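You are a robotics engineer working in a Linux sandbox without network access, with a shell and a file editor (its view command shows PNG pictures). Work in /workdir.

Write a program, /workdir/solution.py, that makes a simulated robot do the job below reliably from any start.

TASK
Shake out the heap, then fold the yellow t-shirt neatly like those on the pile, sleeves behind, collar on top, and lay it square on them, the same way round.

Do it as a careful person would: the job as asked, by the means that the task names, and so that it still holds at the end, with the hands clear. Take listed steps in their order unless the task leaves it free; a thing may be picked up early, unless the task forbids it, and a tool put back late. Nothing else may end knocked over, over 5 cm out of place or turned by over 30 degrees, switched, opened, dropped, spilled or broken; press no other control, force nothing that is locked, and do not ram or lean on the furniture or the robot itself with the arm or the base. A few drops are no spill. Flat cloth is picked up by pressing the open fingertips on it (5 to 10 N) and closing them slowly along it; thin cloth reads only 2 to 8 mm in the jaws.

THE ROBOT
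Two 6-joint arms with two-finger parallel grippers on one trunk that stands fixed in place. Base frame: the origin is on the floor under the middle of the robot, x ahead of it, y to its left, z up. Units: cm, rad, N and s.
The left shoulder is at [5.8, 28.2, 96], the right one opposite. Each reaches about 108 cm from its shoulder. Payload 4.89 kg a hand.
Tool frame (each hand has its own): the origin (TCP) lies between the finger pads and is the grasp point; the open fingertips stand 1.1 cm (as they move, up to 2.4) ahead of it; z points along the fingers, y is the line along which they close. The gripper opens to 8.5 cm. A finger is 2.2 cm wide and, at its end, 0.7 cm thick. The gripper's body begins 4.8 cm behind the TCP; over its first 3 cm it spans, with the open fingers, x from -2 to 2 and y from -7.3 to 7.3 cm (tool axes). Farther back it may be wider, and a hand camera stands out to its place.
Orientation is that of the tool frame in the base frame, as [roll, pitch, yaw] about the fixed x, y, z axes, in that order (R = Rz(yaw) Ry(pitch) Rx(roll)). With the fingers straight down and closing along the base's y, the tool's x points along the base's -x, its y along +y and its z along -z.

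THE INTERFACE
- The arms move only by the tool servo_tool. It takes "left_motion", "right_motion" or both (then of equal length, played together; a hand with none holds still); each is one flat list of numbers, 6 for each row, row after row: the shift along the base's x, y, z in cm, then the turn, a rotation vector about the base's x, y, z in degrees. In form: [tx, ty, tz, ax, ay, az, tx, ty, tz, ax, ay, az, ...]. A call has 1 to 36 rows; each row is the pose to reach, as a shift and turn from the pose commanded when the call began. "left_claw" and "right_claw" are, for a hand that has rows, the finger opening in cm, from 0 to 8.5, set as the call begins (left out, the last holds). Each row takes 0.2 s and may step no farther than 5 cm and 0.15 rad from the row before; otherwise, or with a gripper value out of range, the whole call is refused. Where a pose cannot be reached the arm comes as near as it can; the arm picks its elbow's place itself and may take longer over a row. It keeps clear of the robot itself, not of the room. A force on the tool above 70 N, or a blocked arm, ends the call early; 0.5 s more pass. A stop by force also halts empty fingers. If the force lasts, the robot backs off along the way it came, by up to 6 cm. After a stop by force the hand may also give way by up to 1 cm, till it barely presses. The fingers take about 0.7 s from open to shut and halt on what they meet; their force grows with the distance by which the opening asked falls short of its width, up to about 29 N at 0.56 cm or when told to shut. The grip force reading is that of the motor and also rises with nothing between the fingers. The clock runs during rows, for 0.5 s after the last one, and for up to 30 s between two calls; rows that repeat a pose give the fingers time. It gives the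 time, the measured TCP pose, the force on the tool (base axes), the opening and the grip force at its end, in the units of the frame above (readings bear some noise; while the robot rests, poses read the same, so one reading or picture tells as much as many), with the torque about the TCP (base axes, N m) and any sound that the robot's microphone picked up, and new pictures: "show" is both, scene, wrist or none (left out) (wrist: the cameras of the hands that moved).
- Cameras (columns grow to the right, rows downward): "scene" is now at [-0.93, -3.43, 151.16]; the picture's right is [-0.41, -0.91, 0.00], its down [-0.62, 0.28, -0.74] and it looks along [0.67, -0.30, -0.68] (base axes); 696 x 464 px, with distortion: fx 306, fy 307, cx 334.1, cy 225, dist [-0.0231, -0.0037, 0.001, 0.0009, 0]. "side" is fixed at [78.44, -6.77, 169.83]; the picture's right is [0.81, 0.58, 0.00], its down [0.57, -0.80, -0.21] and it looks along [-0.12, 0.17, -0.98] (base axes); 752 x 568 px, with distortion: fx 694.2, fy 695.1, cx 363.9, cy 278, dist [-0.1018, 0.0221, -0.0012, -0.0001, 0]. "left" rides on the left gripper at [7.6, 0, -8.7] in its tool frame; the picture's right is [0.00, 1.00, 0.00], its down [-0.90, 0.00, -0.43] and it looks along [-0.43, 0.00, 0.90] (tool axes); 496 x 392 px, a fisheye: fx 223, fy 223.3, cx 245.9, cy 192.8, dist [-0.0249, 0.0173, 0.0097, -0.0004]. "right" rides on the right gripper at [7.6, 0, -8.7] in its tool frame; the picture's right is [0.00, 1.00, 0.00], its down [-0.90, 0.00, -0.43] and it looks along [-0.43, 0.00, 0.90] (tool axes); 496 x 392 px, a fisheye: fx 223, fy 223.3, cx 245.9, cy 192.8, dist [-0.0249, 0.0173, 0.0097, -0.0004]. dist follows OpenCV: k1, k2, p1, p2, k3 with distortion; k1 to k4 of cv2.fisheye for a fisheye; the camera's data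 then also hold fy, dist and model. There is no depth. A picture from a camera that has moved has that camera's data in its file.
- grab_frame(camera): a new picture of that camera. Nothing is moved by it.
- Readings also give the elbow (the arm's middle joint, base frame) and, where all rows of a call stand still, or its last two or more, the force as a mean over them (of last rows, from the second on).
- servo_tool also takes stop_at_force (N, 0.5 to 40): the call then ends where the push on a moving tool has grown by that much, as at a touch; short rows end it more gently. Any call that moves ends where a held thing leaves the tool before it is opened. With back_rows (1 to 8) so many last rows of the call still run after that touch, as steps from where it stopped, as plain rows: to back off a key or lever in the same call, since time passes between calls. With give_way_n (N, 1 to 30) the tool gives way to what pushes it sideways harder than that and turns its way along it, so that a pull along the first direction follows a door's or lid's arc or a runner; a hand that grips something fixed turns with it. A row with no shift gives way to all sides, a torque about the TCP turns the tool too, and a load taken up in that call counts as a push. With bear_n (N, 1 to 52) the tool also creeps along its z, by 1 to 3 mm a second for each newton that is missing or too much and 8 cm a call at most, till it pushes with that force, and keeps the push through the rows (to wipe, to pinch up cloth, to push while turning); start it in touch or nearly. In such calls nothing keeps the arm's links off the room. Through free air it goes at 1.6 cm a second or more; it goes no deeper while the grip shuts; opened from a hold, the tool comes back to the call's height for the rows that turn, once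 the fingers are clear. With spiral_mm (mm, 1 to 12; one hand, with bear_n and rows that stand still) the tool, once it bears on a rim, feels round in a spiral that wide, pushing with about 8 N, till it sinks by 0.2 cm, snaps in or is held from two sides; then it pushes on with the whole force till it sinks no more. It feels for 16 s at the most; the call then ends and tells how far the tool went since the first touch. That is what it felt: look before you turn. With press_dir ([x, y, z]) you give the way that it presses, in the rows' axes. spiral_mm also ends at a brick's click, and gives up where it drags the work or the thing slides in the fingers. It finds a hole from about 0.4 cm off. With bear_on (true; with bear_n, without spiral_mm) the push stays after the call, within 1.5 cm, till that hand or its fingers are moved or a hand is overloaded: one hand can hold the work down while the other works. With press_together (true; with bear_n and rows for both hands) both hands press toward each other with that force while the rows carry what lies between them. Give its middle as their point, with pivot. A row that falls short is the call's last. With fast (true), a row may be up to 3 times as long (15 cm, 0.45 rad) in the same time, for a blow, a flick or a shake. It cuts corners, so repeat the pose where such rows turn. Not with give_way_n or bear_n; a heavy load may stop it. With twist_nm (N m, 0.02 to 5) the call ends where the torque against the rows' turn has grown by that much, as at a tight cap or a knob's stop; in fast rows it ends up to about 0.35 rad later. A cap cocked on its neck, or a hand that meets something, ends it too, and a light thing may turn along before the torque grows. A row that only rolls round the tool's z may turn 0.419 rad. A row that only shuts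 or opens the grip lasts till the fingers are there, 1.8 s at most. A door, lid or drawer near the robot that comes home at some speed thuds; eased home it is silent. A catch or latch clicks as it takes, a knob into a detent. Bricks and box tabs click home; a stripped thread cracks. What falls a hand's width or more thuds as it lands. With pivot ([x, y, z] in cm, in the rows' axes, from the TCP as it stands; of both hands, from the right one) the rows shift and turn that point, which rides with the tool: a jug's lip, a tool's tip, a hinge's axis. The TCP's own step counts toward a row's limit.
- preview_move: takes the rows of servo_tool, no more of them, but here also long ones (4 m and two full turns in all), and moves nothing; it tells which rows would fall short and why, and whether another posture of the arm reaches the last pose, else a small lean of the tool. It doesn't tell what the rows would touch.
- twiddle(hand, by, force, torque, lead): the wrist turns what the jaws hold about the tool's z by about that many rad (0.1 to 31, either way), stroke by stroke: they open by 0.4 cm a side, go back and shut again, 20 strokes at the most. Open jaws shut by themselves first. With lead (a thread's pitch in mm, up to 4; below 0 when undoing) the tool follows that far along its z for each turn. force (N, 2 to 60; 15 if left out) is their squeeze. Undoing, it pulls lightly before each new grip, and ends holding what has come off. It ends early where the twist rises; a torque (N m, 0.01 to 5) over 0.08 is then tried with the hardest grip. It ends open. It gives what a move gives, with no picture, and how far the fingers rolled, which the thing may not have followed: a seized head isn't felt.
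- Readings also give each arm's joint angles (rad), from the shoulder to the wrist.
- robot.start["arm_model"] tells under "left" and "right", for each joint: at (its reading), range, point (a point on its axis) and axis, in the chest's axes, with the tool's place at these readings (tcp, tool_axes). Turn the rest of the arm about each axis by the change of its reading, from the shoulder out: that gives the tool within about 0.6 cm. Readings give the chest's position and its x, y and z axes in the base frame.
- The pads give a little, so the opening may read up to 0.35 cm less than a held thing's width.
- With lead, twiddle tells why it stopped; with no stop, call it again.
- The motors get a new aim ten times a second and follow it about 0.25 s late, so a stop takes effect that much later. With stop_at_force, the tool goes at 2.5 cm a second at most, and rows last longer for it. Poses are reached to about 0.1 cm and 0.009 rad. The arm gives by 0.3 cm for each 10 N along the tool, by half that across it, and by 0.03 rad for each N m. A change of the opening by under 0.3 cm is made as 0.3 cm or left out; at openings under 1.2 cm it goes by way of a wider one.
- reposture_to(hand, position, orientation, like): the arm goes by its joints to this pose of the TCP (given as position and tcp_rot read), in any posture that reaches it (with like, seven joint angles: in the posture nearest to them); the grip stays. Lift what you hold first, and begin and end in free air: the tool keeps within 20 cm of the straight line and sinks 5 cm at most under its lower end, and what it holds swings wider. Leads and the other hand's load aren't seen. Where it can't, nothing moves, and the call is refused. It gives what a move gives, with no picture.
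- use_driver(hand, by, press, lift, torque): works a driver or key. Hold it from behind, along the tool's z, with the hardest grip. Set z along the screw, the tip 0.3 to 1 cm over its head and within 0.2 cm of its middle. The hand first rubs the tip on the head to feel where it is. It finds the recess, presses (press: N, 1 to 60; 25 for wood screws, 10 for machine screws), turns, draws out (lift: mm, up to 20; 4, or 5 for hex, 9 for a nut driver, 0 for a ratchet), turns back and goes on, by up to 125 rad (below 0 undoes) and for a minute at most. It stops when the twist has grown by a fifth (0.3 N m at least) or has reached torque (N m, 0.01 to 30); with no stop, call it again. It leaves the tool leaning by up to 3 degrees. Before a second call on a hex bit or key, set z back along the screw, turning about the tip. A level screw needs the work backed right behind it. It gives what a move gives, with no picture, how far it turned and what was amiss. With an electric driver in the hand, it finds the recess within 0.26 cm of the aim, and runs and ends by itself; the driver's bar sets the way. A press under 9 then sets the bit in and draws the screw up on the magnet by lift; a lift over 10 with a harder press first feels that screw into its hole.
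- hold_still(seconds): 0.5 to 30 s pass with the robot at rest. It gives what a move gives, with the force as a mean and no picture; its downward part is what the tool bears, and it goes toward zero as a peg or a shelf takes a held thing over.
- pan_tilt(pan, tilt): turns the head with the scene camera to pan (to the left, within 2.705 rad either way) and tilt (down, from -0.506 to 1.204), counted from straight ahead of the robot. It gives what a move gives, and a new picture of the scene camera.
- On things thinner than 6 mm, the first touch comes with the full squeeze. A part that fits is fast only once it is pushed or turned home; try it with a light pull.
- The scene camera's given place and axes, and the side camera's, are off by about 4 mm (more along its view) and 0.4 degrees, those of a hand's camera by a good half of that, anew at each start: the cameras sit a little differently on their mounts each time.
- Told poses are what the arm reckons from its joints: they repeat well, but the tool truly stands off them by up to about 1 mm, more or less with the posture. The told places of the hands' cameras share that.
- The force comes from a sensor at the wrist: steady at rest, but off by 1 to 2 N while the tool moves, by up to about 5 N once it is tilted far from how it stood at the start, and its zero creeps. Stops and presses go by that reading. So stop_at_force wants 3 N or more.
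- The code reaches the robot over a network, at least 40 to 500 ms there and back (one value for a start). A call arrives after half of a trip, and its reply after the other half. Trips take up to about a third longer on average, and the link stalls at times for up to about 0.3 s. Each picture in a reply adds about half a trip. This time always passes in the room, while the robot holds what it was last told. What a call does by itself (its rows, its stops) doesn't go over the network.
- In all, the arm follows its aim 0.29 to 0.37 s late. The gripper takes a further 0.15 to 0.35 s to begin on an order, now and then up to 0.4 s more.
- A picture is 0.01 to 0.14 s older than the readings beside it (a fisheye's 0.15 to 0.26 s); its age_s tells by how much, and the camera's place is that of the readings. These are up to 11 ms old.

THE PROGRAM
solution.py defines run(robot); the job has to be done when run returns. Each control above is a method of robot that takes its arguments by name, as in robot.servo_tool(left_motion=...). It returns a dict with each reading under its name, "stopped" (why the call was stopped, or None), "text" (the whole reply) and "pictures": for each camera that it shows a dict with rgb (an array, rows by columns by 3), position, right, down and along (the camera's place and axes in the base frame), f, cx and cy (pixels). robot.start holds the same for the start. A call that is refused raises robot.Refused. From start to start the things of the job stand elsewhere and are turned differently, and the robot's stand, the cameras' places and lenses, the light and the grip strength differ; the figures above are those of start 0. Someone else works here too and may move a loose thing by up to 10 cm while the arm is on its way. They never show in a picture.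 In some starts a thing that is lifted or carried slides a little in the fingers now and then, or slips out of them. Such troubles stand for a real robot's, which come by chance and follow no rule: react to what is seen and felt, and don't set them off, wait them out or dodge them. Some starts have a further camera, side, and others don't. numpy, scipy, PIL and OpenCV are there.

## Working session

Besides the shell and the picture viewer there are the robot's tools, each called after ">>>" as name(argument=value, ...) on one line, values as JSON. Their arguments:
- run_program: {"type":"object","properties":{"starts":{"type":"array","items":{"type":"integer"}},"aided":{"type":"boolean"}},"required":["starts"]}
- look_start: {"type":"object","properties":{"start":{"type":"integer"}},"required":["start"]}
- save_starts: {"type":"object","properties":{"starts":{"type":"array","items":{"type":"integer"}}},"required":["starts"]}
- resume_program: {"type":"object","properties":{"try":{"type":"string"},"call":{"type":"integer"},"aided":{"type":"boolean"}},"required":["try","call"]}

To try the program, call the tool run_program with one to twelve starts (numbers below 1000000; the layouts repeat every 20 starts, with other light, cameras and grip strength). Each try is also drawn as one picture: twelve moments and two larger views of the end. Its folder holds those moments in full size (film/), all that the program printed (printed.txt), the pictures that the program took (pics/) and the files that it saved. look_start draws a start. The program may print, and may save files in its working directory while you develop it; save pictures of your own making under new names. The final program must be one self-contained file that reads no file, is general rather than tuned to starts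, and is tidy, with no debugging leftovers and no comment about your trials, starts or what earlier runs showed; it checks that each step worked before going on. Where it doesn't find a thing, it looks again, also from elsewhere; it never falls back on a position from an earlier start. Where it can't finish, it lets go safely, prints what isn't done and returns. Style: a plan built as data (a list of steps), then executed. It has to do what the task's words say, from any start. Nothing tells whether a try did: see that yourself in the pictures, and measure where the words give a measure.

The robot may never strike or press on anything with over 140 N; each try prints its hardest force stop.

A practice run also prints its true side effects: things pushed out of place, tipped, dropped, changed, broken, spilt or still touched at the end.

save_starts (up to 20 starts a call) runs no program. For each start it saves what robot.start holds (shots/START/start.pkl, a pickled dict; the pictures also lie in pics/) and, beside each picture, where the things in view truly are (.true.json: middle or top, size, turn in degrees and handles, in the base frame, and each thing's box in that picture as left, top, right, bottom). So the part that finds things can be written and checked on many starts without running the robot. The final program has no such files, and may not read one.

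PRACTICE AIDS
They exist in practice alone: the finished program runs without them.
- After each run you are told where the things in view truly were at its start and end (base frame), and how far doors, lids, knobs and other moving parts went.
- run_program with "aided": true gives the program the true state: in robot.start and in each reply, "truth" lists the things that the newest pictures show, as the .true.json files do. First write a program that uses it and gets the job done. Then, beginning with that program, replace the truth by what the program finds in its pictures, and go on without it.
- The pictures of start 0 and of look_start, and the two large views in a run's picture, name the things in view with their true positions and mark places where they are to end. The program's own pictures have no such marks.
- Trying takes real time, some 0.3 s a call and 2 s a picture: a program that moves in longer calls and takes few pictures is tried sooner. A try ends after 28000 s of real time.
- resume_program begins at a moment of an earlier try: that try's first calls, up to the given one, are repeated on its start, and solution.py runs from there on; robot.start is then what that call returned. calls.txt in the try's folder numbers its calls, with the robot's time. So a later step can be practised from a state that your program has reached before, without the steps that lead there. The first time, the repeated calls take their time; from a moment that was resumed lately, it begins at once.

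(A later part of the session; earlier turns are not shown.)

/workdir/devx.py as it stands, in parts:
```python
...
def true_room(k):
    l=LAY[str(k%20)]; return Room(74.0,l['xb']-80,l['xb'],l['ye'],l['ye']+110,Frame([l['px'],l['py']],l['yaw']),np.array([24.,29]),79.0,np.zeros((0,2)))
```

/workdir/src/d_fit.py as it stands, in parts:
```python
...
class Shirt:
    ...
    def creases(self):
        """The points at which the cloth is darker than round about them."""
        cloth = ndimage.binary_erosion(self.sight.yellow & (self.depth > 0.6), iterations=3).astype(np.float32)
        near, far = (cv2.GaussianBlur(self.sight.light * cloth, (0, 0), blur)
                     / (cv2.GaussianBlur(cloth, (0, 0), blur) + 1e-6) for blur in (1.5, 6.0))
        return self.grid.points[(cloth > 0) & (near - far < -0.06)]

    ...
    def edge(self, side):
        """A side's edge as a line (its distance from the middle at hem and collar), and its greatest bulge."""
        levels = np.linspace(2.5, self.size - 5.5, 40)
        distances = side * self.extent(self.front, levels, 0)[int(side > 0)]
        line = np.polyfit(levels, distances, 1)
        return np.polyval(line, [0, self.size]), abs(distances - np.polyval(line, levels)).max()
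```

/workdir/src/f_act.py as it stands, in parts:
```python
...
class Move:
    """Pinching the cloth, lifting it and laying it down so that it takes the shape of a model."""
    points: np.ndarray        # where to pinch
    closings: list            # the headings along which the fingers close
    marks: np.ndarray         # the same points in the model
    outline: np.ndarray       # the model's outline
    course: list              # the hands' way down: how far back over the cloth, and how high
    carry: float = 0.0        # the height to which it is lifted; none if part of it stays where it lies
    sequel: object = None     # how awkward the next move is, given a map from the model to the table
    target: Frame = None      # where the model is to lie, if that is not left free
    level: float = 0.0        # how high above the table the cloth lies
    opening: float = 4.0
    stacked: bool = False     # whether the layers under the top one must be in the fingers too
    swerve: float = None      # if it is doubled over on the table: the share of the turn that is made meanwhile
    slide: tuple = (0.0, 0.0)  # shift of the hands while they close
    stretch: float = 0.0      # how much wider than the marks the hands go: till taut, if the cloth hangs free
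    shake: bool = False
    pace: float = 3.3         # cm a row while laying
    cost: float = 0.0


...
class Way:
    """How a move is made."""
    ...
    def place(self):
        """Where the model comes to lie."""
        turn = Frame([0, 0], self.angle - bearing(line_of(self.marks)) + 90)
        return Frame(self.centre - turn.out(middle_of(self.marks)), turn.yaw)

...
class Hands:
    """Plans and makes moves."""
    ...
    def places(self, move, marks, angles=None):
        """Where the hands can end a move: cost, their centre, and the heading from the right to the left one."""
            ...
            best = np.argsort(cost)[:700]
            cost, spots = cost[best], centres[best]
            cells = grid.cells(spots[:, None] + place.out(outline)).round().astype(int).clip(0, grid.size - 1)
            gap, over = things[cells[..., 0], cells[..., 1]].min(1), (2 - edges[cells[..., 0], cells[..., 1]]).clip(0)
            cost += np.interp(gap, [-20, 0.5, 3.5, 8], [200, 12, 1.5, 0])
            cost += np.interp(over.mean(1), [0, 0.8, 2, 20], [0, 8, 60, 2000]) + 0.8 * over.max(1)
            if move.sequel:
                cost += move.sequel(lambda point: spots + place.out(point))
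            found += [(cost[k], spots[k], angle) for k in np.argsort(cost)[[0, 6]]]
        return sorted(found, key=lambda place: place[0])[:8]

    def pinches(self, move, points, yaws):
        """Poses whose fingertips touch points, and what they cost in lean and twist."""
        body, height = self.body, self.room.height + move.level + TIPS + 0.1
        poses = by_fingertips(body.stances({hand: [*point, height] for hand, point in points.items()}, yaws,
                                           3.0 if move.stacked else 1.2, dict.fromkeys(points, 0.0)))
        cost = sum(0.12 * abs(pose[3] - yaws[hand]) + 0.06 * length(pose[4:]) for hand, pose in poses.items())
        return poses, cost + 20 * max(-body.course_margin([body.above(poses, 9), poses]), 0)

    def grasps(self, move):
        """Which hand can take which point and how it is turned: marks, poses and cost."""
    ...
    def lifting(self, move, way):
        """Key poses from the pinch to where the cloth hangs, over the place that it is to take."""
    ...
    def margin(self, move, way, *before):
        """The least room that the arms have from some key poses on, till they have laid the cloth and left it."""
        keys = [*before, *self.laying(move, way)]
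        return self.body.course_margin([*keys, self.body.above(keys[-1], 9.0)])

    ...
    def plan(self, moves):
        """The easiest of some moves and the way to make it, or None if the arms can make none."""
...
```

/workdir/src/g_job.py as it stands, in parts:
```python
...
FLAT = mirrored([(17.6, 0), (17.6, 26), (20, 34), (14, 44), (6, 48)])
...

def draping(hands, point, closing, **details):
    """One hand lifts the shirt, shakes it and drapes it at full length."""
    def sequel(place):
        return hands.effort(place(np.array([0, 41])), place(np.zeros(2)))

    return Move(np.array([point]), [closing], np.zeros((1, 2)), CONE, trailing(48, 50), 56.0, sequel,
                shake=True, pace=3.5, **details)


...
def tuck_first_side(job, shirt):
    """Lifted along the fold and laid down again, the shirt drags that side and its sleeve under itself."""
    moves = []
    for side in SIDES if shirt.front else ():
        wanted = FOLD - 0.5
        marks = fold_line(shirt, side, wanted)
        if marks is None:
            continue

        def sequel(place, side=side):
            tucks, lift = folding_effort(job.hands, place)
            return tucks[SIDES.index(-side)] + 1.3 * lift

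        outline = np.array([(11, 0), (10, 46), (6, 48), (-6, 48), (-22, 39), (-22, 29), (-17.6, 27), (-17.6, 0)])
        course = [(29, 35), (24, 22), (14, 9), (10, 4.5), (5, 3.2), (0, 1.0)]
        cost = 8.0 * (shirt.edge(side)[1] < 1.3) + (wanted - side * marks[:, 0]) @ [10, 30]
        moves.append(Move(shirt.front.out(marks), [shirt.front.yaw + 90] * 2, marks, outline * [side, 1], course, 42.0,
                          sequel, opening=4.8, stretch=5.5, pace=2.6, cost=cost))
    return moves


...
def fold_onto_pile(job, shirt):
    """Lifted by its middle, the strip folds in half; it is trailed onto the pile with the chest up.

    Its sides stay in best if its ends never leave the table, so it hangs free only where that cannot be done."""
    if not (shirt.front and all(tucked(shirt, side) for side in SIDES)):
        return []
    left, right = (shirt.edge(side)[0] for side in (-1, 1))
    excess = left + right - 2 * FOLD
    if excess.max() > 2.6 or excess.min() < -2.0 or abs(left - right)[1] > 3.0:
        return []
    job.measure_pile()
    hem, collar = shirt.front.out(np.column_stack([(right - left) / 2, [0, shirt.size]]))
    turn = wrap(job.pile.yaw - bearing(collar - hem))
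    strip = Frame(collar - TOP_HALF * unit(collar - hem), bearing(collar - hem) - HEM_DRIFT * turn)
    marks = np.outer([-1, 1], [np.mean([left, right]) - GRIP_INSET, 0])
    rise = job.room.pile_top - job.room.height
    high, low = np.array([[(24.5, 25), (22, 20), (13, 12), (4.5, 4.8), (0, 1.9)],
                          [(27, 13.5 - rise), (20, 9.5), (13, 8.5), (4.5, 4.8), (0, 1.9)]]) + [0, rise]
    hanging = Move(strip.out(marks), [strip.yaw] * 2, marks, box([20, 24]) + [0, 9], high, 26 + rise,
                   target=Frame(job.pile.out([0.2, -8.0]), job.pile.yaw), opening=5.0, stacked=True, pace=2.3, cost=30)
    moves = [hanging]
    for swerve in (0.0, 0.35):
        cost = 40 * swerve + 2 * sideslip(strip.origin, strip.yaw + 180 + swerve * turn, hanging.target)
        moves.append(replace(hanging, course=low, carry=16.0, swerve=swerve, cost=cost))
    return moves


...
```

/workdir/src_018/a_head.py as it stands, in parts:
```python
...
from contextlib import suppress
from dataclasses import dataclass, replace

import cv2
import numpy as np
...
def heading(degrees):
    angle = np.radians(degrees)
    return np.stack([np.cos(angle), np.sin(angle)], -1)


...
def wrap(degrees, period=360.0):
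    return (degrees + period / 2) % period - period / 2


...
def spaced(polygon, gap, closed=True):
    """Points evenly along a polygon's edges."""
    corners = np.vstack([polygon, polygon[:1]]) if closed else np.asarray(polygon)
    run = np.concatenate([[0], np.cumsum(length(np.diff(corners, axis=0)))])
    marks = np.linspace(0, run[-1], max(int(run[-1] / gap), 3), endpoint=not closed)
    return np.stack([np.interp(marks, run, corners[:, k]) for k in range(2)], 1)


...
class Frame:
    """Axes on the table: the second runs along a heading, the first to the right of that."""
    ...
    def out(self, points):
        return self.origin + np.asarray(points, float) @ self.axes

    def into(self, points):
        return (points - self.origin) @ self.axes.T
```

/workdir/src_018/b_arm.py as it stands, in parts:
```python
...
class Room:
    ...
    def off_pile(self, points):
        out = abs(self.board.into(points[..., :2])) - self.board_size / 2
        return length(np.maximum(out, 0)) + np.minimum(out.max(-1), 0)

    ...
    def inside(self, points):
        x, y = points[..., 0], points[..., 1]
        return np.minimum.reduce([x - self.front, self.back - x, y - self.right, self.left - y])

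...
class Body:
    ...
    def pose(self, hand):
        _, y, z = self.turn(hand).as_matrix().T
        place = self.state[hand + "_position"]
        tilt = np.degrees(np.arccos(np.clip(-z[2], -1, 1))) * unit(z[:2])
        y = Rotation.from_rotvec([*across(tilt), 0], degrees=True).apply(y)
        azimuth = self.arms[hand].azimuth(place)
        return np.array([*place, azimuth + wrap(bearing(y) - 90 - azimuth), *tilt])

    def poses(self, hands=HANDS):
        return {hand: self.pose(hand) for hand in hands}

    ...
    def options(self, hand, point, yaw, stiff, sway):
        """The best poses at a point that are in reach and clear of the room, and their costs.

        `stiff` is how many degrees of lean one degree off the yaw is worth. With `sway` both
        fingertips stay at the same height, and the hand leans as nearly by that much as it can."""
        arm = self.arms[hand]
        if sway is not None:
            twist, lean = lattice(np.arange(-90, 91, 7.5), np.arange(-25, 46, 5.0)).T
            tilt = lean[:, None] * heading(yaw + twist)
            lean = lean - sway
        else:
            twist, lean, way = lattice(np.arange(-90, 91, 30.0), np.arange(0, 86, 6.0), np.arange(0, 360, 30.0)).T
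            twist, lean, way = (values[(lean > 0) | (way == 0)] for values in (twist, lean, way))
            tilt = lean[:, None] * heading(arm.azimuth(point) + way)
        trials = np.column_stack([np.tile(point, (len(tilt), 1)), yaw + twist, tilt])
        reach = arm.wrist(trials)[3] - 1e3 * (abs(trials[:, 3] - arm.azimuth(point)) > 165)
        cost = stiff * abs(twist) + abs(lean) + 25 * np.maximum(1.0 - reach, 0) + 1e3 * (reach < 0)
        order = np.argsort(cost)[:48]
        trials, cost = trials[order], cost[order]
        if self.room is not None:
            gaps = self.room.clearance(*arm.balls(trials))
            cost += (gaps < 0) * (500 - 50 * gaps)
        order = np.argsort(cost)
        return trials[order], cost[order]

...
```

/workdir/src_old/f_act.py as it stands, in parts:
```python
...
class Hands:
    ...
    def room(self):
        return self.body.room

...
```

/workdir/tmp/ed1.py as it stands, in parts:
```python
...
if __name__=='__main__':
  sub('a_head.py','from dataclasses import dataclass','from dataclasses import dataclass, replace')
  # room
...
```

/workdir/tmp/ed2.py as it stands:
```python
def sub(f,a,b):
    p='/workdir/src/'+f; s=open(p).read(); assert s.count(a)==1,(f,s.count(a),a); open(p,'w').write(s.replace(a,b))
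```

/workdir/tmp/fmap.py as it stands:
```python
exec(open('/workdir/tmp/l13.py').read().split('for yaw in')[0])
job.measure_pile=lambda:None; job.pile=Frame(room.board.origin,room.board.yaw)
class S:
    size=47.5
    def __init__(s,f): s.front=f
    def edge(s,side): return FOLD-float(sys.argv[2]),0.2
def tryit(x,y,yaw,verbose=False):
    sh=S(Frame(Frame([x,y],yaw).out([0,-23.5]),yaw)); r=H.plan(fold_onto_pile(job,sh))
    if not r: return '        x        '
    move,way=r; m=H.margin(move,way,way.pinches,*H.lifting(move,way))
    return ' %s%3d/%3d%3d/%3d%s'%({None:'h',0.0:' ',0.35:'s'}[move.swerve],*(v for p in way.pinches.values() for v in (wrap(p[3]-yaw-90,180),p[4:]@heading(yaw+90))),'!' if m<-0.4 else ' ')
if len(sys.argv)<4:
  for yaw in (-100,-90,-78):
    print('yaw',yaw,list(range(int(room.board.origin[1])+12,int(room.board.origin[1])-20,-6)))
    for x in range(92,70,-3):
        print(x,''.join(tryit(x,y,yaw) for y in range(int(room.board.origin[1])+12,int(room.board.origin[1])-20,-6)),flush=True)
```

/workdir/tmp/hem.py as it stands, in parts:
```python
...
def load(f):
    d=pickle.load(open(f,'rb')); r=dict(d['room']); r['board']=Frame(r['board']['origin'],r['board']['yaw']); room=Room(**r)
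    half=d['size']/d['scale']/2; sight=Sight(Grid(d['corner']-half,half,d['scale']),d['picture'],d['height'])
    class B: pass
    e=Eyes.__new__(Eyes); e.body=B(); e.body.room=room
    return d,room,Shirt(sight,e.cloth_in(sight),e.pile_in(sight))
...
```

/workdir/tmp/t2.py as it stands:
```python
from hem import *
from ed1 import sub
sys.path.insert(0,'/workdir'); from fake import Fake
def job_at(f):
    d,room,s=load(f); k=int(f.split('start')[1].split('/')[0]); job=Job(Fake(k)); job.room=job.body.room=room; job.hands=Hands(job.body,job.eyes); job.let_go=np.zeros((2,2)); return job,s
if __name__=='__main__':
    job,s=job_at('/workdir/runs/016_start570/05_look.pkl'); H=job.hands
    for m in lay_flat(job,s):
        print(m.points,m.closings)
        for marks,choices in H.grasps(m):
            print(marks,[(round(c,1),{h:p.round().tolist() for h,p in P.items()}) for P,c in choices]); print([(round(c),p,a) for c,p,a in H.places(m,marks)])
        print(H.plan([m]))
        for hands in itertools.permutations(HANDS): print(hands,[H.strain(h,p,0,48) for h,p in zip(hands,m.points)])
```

```bash
cd /workdir/tmp && cat l13.py | head -12; cat > t5.py <<'E'
import sys; sys.argv=['x','13','0','1']
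exec(open('/workdir/tmp/fmap.py').read())
for yaw in (-97,-82,-67,-52,-37):
    print('yaw',yaw,list(range(48,29,-3)))
    for x in range(82,63,-3):
        row=''
        for y in range(48,29,-3):
            P=Frame([x,y],yaw).out(spaced(box([20,47]),2.0)); gap=room.off_pile(P).min(); ins=room.inside(P).min()
            row+=tryit(x,y,yaw)+'%3d%3d|'%(gap,ins) if gap>-2 and ins>-5 else ' '*23+'|'
        print(x,row,flush=True)
E
time python3 t5.py
```

```text
import os,glob,sys
os.chdir('/workdir/tmp'); exec(open('/workdir/devx.py').read())
sys.path.insert(0,'/workdir'); from fake import Fake
k=int(sys.argv[1]); f=Fake(k); job=Job(f); b=job.body; room=b.room=job.room=true_room(k); room.left=room.right+145; H=job.hands=Hands(b,job.eyes)
room.height=73.6; room.pile_top=78.6
for yaw in (-110,-90,-75,-60,-45,-30,0):
  print('yaw',yaw)
  for x in range(86,45,-5):
    row=''
    for y in range(70,25,-5):
        s=Frame([x,y],yaw); P=s.out(spaced(box([20,47]),3))
        if room.inside(P).min()<-3 or room.off_pile(P).min()<0: row+='        .        '; continue
yaw -97 [48, 45, 42, 39, 36, 33, 30]
82         x         14  3|        x         14  0|        x         15 -2|                       |                       |                       |                       |
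79         x         11  3|        x         11  0|        x         12 -2|                       |                       |                       |                       |
76         x          8  3|        x          8  0|        x          9 -2|                       |                       |                       |                       |
73         x          5  3|        x          5  0| h -2/  0 42/ 33   6 -2|                       |                       |                       |                       |
70         x          2  3| h -2/ -4 65/ 18   2  0| h -2/-19-77/ -9   3 -2|                       |                       |                       |                       |
67         x          0  3| h -2/-19-84/ -4   0  0| h -2/ -4 35/ 24   0 -2|                       |                       |                       |                       |
64                        |                       |                       |                       |                       |                       |                       |
yaw -82 [48, 45, 42, 39, 36, 33, 30]
82         x          8  3|        x          8  0|        x          9 -2|                       |                       |                       |                       |
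79         x          5  3|        x          6  0|        x          6 -2|                       |                       |                       |                       |
76         x          2  3|        x          3  0| h -1/  0 28/ 39   3 -2|                       |                       |                       |                       |
73         x          0  3| h -1/  0 43/ 32   0  0| h -1/  0 20/ 42   0 -2|                       |                       |                       |                       |
70         x         -1  3|                       | s -1/  0  5/ 44  -1 -2|                       |                       |                       |                       |
67                        |                       |                       |                       |                       |                       |                       |
64                        |                       |                       |                       |                       |                       |                       |
yaw -67 [48, 45, 42, 39, 36, 33, 30]
82         x          4  2|        x          4  0|        x          5 -2|                       |                       |                       |                       |
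79         x          1  3|        x          2  0| s -1/  0 21/ 41   2 -2|                       |                       |                       |                       |
76         x         -1  3|        x          0  0| s -1/  0  6/ 44   0 -2|                       |                       |                       |                       |
73                        |                       |                       |                       |                       |                       |                       |
70                        |                       |                       |                       |                       |                       |                       |
67                        |                       |                       |                       |                       |                       |                       |
64                        |                       |                       |                       |                       |                       |                       |
yaw -52 [48, 45, 42, 39, 36, 33, 30]
82         x          1 -1|        x          2 -1| s -1/  0 -1/ 44!  3 -1| s -1/  0 -1/ 44   3 -4|                       |                       |                       |
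79         x         -1  1|        x          0  1| s -1/  0 -1/ 44   0 -1|   -1/  0 -1/ 34   0 -4|                       |                       |                       |
76                        |                       |                       |                       |                       |                       |                       |
73                        |                       |                       |                       |                       |                       |                       |
70                        |                       |                       |                       |                       |                       |                       |
67                        |                       |                       |                       |                       |                       |                       |
64                        |                       |                       |                       |                       |                       |                       |
yaw -37 [48, 45, 42, 39, 36, 33, 30]
82         x          0 -3|        x          1 -3|    0/  0  0/ 44   2 -3|    0/  0  0/ 44   2 -3|                       |                       |                       |
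79                        |    0/  0  0/ 44! -1  0|    0/  0  0/ 44   0  0|    0/  0  0/ 34   0 -2|                       |                       |                       |
76                        |                       |                       |    0/  0  0/ 29  -1 -2|                       |                       |                       |
73                        |                       |                       |                       |                       |                       |                       |
70                        |                       |                       |                       |                       |                       |                       |
67                        |                       |                       |                       |                       |                       |                       |
64                        |                       |                       |                       |                       |                       |                       |
real	0m17.847s
user	0m16.731s
sys	0m1.316s
```

```bash
cd /workdir/tmp && cat > t5.py <<'E'
import sys; sys.argv=['x','13','0','1']
exec(open('/workdir/tmp/fmap.py').read())
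exec(compile(src.replace('np.arange(-25, 46, 5.0)','np.arange(-25, 61, 5.0)').replace('for swerve in (0.0, 0.35)','for swerve in (0.0, 0.35, 0.6)'),'core','exec'))
job=Job(f); b=job.body; room=b.room=job.room=true_room(k); room.left=room.right+145; H=job.hands=Hands(b,job.eyes); room.height=73.6; room.pile_top=78.6
job.measure_pile=lambda:None; job.pile=Frame(room.board.origin,room.board.yaw)
def tryit(x,y,yaw,verbose=False):
    sh=S(Frame(Frame([x,y],yaw).out([0,-23.5]),yaw)); r=H.plan(fold_onto_pile(job,sh))
    if not r: return '        x        '
    move,way=r; m=H.margin(move,way,way.pinches,*H.lifting(move,way))
    return ' %s%3d/%3d%3d/%3d%s'%({None:'h',0.0:' ',0.35:'s',0.6:'S'}[move.swerve],*(v for p in way.pinches.values() for v in (wrap(p[3]-yaw-90,180),p[4:]@heading(yaw+90))),'!' if m<-0.4 else ' ')
for yaw in (-97,-90,-82,-75,-67):
    print('yaw',yaw,list(range(44,37,-2)))
    for x in range(79,66,-3):
        row=''
        for y in range(44,37,-2):
            P=Frame([x,y],yaw).out(spaced(box([20,47]),2.0)); gap=room.off_pile(P).min(); ins=room.inside(P).min()
            row+=tryit(x,y,yaw)+'%3d%3d|'%(gap,ins) if gap>-2 and ins>-7 else ' '*23+'|'
        print(x,row,flush=True)
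E
time python3 t5.py
```

```text
yaw -97 [44, 42, 40, 38]
79         x         11  0|        x         12 -2|        x         12 -4| S -2/  0 42/ 33  13 -6|
76         x          8  0| S -2/  0 65/ 20   9 -2| S -2/  0 42/ 33   9 -4| S -2/  0 27/ 39  10 -6|
73  S -2/  0 57/ 26   5  0| S -2/  0 42/ 33   6 -2| S -2/  0 27/ 39   6 -4| S -2/  0 20/ 42   7 -6|
70  S -2/-14 87/  1   2  0| S -2/-19-77/ -9   3 -2| S -2/  0 20/ 42   3 -4| s -2/  0 12/ 43   4 -6|
67  S -2/-14 72/ 10   0  0| S -2/ -4 35/ 24   0 -2| S -2/  0 20/ 28   0 -4| s -2/  0  5/ 39   1 -6|
yaw -90 [44, 42, 40, 38]
79         x          9  0|        x          9 -1| S -2/  0 42/ 36   9 -3| S -2/  0 27/ 39  10 -5|
76         x          6  0| S -2/  0 50/ 28   6 -1| S -2/  0 27/ 39   7 -3| S -2/  0 20/ 42   7 -5|
73  S -2/  0 50/ 28   3  0| S -2/  0 27/ 39   3 -1| S -2/  0 20/ 42   4 -3| s -2/  0 12/ 38   4 -5|
70  S -2/-14 87/  1   0  0| S -2/-19-84/ -4   0 -1| s -2/  0 12/ 43   1 -3| s -2/  0  5/ 39   1 -5|
67                        |                       | s -2/  0  5/ 34  -1 -3| s -2/  0 -2/ 34  -1 -5|
yaw -82 [44, 42, 40, 38]
79         x          6  0|        x          6 -2| S -1/  0 28/ 39   7 -4| S -1/  0 13/ 43   7 -6|
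76         x          3  0| S -1/  0 28/ 39   3 -2| S -1/  0 13/ 43   4 -4| s -1/  0  5/ 44   4 -6|
73  S -1/  0 28/ 39   0  0| S -1/  0 20/ 42   0 -2| s -1/  0  5/ 44   1 -4| s -1/  0 -1/ 44   1 -6|
70                        | s -1/  0  5/ 44  -1 -2| s -1/  0 -1/ 44  -1 -4| s -1/  0 -1/ 29   0 -6|
67                        |                       |                       |                       |
yaw -75 [44, 42, 40, 38]
79         x          4  0| S -1/  0 35/ 40   4 -2| s -1/  0 20/ 42   5 -4| s -1/  0  5/ 44   5 -6|
76  S -1/  0 28/ 44   1  0| s -1/  0 20/ 42   1 -2| s -1/  0  5/ 44   2 -4| s -1/  0 -1/ 44   2 -6|
73  S -1/  0 20/ 42  -1  0| s -1/  0  5/ 44  -1 -2| s -1/  0 -1/ 44   0 -4| s -1/  0 -1/ 29   0 -6|
70                        |                       |                       |                       |
67                        |                       |                       |                       |
yaw -67 [44, 42, 40, 38]
79         x          2  0| s -1/  0 21/ 41   2 -2| s -1/  0  6/ 44   3 -4| s -1/  0 -1/ 44   3 -6|
76  s -1/  0 21/ 41   0  0| s -1/  0  6/ 44   0 -2| s -1/  0 -1/ 39   0 -4| s -1/  0 -1/ 34   0 -6|
73                        |                       |                       |                       |
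70                        |                       |                       |                       |
67                        |                       |                       |                       |
real	0m55.016s
user	0m51.252s
sys	0m3.959s
```

```bash
cd /workdir && python3 - <<'E'
exec(open('/workdir/tmp/ed2.py').read())
sub('f_act.py','''    target: Frame = None      # where''','''    outlook: object = None    # a closer but slower judgement of that, given where the model lies
    target: Frame = None      # where''')
sub('f_act.py','''            found += [(cost[k], spots[k], angle) for k in np.argsort(cost)[[0, 6]]]
        return sorted(found, key=lambda place: place[0])[:8]
''','''            found += [(cost[k], spots[k], angle) for k in np.argsort(cost)[range(12) if move.outlook else [0, 6]]]
        kept = []
        for cost, spot, angle in sorted(found, key=lambda place: place[0])[:60]:
            if sum(other[0] <= cost for other in kept) >= 8:
                break
            extra = move.outlook(Way({}, marks, spot, angle, 0.0).place()) if move.outlook else 0.0
            kept.append((cost + extra, spot, angle))
        return sorted(kept, key=lambda place: place[0])[:8]
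''')
sub('g_job.py','''def draping(hands''','''def lifting_twist(hands, place):
    """The cost of hands that could not stand square to a strip at a place, if they were to lift it."""
    marks = np.array([(-7.0, 23.5), (7.0, 23.5)])
    move = Move(place.out(marks), [place.yaw] * 2, marks, FLAT, [], stacked=True)
    twists = [sum(abs(wrap(pose[3] - place.yaw - 90, 180)) for pose in poses.values())
              for _, choices in hands.grasps(move) for poses, _ in choices]
    return 1.5 * min(twists + [60])


def draping(hands''')
sub('g_job.py','''                          sequel, opening=4.8,''','''                          sequel, partial(lifting_twist, job.hands), opening=4.8,''')
sub('a_head.py','from dataclasses import dataclass, replace\n','from dataclasses import dataclass, replace\nfrom functools import partial\n')
E
cd tmp; python3 dry.py '[13,18,10,12,0]'
```

```text
13 224 A -7>-10 [0/0] L18/0 m1.0 0.4s | B 69>82 [0/0 0/0] L42/42 m0.6 0.3s | Ch 82>52 [0/5 22/0] L42/24 m0.0 0.4s | D -35>8 [0/5 15/35] L66/6 m-0.4 11.9s | D 8>15 [22/10 0/0] L30/12 m-0.2 14.7s | E 15>15 [0/0 0/0] L18/0 m0.4 0.5s | F 106>76 [0/0 0/40] L45/45 m0.6 0.6s | at [68. 39.] sw0.0 c24 0,39 0,39 0,45 0,39 0,40 0,45 0,45 0,45 0,40 0,45 0,45 tw [0, 38]
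18 183 A -0>10 [0/0] L24/0 m1.3 0.5s | B 90>90 [0/0 0/0] L36/36 m0.7 0.3s | Ch 90>0 [0/0 0/0] L72/54 m-0.2 0.7s | D 90>98 [0/0 0/0] L66/0 m1.2 3.7s | E 97>98 [0/0 15/29] L30/18 m1.2 0.1s | F 5>87 [0/0 0/30] L45/30 m0.6 0.7s | at [79. 21.] sw0.0 c0 0,30 0,30 0,30 0,45 0,39 0,30 0,30 0,30 0,30 0,30 0,30 0,30 0,30 0,30 tw [0, 0]
10 186 A 3>0 [0/0] L24/0 m1.1 0.5s | B 79>90 [0/0 0/0] L36/36 m0.8 0.3s | Ch 90>45 [0/5 0/0] L60/36 m0.9 1.4s | D 133>90 [0/0 67/45] L60/0 m0.9 2.0s | E 90>90 [0/0 0/10] L10/6 m1.7 0.1s | F -2>90 [0/10 0/20] L45/20 m0.1 0.8s | at [78. 18.] sw0.0 c0 -10,19 -10,19 -10,19 -10,45 -10,35 -10,20 -10,20 -10,20 -10,20 -10,20 -10,20 -10,20 -10,20 -10,20 tw [0, 0]
12 187 A 0>0 [0/0] L36/0 m0.9 0.5s | B 79>75 [0/0 0/0] L18/0 m1.7 0.3s | Ch 75>45 [0/0 0/0] L30/6 m0.8 0.5s | D 135>98 [0/0 0/0] L48/0 m1.1 3.7s | E 98>98 [0/0 0/20] L20/6 m1.2 0.1s | F 5>92 [0/10 0/20] L30/20 m0.1 0.8s | at [80.  8.] sw0.0 c22 -10,20 -5,25 0,30 -10,25 -10,20 -10,20 -10,20 -10,20 -10,20 -10,20 -10,20 -10,20 -10,20 -10,20 tw [0, 0]
0 188 A 15>10 [0/0] L30/0 m2.6 0.5s | B 90>75 [0/0 0/0] L24/0 m0.9 0.4s | Ch 75>60 [0/0 0/0] L48/30 m1.0 0.5s | D 149>90 [0/0 37/40] L42/0 m0.8 6.5s | E 90>90 [0/0 0/0] L0/0 m2.6 0.2s | F -2>91 [0/10 0/20] L25/20 m0.1 0.8s | at [78.  6.] sw0.0 c0 -10,20 -10,20 -5,25 -10,25 -10,19 -10,20 -10,20 -10,19 -10,20 -10,20 -10,20 -10,20 -10,20 -10,20 tw [0, 0]
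```

```bash
cd /workdir/tmp; python3 dry.py '[13]' >/dev/null; ls -t dry*.png | head -2; python3 -c "
import cv2,glob,os
f=max(glob.glob('dry*.png'),key=os.path.getmtime); cv2.imwrite('o.png',cv2.resize(cv2.imread(f)[:,:340],None,fx=3,fy=3,interpolation=cv2.INTER_CUBIC))"
cat > t6.py <<'E'
from t2 import *
job,s=job_at('/workdir/runs/018_start913/04_look.pkl'); H=job.hands
for m in tuck_first_side(job,s):
    print(m.points.round(1).tolist(),m.marks.round(1).tolist(),m.cost)
    for marks,choices in H.grasps(m):
        print(marks,[(round(c,1),{h:p.round().tolist() for h,p in P.items()}) for P,c in choices]); print([(round(c),p.round().tolist(),a,round(m.outlook(Way({},marks,p,a,0).place()))) for c,p,a in H.places(m,marks)])
m,w=H.plan(tuck_first_side(job,s)); print(w)
E
python3 t6.py
```

```text
dry.png
dry1.png
[[50.9, 44.3], [78.2, 20.5]] [[9.6, 4.2], [8.0, 40.4]] 51.00000000000424
{'left': array([9.6, 4.2]), 'right': array([ 8. , 40.4])} [(np.float64(31.5), {'left': [51.0, 44.0, 77.0, 114.0, -2.0, 5.0], 'right': [78.0, 21.0, 77.0, 166.0, 24.0, -6.0]}), (np.float64(31.5), {'left': [51.0, 44.0, 77.0, 114.0, -2.0, 5.0], 'right': [78.0, 21.0, 77.0, -14.0, 24.0, -6.0]}), (np.float64(31.5), {'left': [51.0, 44.0, 77.0, -66.0, -2.0, 5.0], 'right': [78.0, 21.0, 77.0, 166.0, 24.0, -6.0]}), (np.float64(31.5), {'left': [51.0, 44.0, 77.0, -66.0, -2.0, 5.0], 'right': [78.0, 21.0, 77.0, -14.0, 24.0, -6.0]})]
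[(78, [60.0, 40.0], np.float64(90.0), 0), (81, [60.0, 42.0], np.float64(90.0), 11), (86, [62.0, 40.0], np.float64(90.0), 11), (89, [62.0, 38.0], np.float64(90.0), 0), (91, [60.0, 42.0], np.float64(82.5), 23), (93, [58.0, 40.0], np.float64(90.0), 0), (98, [62.0, 42.0], np.float64(90.0), 23), (102, [62.0, 42.0], np.float64(82.5), 34)]
{'right': array([9.6, 4.2]), 'left': array([ 8. , 40.4])} [(np.float64(9.0), {'right': [51.0, 44.0, 77.0, 76.0, 7.0, 29.0], 'left': [78.0, 21.0, 77.0, 136.0, -0.0, 0.0]}), (np.float64(9.0), {'right': [51.0, 44.0, 77.0, 76.0, 7.0, 29.0], 'left': [78.0, 21.0, 77.0, -44.0, 0.0, -0.0]}), (np.float64(26.3), {'left': [78.0, 21.0, 77.0, 136.0, -0.0, 0.0], 'right': [51.0, 44.0, 77.0, -96.0, 3.0, 25.0]}), (np.float64(26.3), {'left': [78.0, 21.0, 77.0, -44.0, 0.0, -0.0], 'right': [51.0, 44.0, 77.0, -96.0, 3.0, 25.0]})]
[(55, [72.0, 24.0], np.float64(15.0), 0), (56, [76.0, 24.0], np.float64(15.0), 0), (57, [66.0, 22.0], np.float64(7.5), 0), (57, [74.0, 26.0], np.float64(15.0), 0), (58, [72.0, 22.0], np.float64(7.5), 0), (58, [74.0, 24.0], np.float64(15.0), 0), (59, [72.0, 26.0], np.float64(15.0), 0), (60, [76.0, 22.0], np.float64(7.5), 0)]
[[62.7, 59.6], [91.6, 32.1]] [[-9.6, 2.2], [-9.7, 42.0]] 0.0
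Way(pinches={'right': array([50.7343459 , 43.53757514, 76.586     , 76.2895438 ,  7.11046335,
       29.14517646]), 'left': array([ 78.19642725,  21.03086089,  76.586     , -43.7104562 ,
         0.        ,  -0.        ])}, marks={'right': array([9.6, 4.2]), 'left': array([ 8. , 40.4])}, centre=array([71.88673295, 23.53086089]), angle=np.float64(15.0), span=np.float64(36.23534186398673))
```

View /workdir/tmp/o.png

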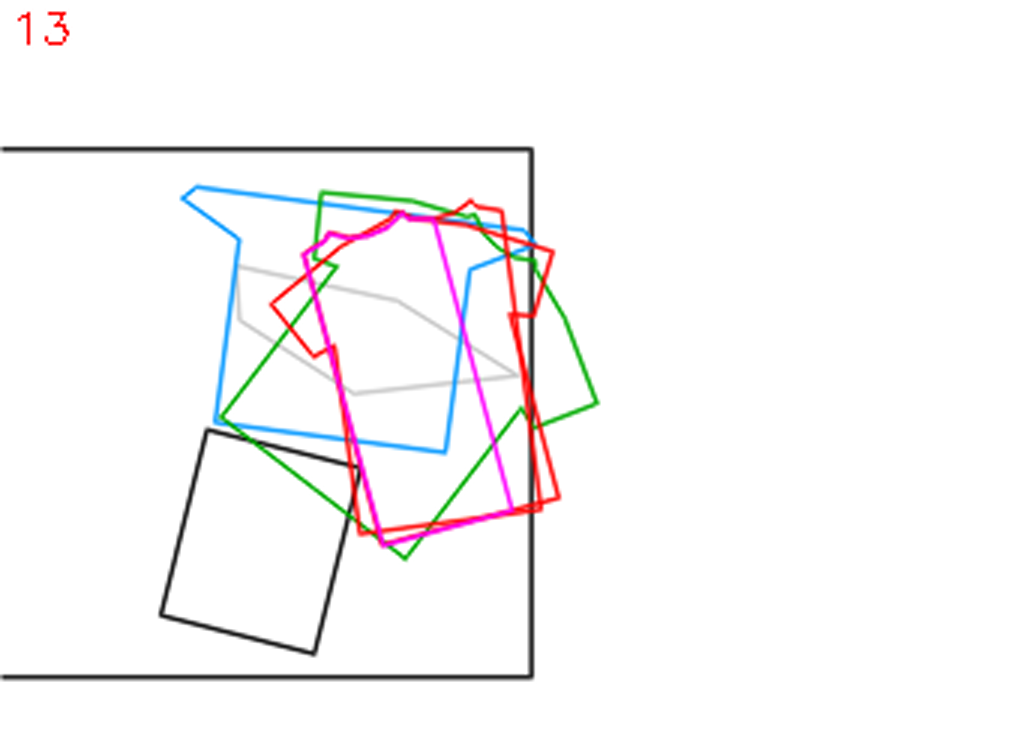

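```bash
cd /workdir/tmp; cat > cr.py <<'E'
from hem import *
out=[]
for f in sorted(glob.glob('/workdir/runs/01[5-8]*/*_look.pkl')+glob.glob('/workdir/runs/009*/*_look.pkl')):
    try: d,room,s=load(f)
    except Exception as e: continue
    if not s.front: continue
    n=sum(s.edge(k)[1]<1.3 and s.edge(k)[0].max()<13.5 for k in SIDES)
    if n<1: continue
    c=s.front.into(s.creases()); m=(abs(c[:,0])<9)&(c[:,1]>4)&(c[:,1]<s.size-9)
    P=s.front.out(np.stack(np.meshgrid(np.arange(-14,14,.2),np.arange(52,-3,-.2)),-1))
    im=np.dstack([s.grid.at(s.sight.image[...,k],P) for k in (2,1,0)]).clip(0,255).astype(np.uint8)
    cv2.putText(im,f.split('start')[1][:6]+' %.0f'%(m.sum()/16),(2,12),0,.4,(0,0,255),1)
    out.append((n,m.sum()/16,im))
rows=[]
for n in (2,1):
    S=sorted([o for o in out if o[0]==n],key=lambda o:-o[1]); print(n,[round(o[1]) for o in S])
    S=[o[2] for o in S[:26]]
    while len(S)%13: S.append(S[0]*0)
    rows+=[np.hstack(S[i:i+13]) for i in range(0,len(S),13)]
cv2.imwrite('o.png',np.vstack(rows))
E
python3 cr.py
```

```text
2 [47, 34, 26, 26, 26, 24, 22, 20, 20, 19, 19, 18, 18, 17, 15, 15, 14, 13, 13, 13, 12, 12, 11, 11, 11, 9, 8, 8, 8, 7, 7, 5, 4, 3, 3, 3, 1, 1, 0, 0, 0, 0]
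1 [52, 46, 40, 38, 33, 31, 27, 24, 22, 20, 19, 19, 18, 18, 18, 17, 17, 15, 15, 14, 13, 13, 12, 12, 11, 11, 11, 10, 10, 9, 9, 9, 8, 7, 7, 7, 7, 7, 5, 5, 4, 4, 2, 2, 2, 2, 2, 1, 0, 0, 0, 0, 0, 0, 0, 0, 0, 0, 0, 0]
```

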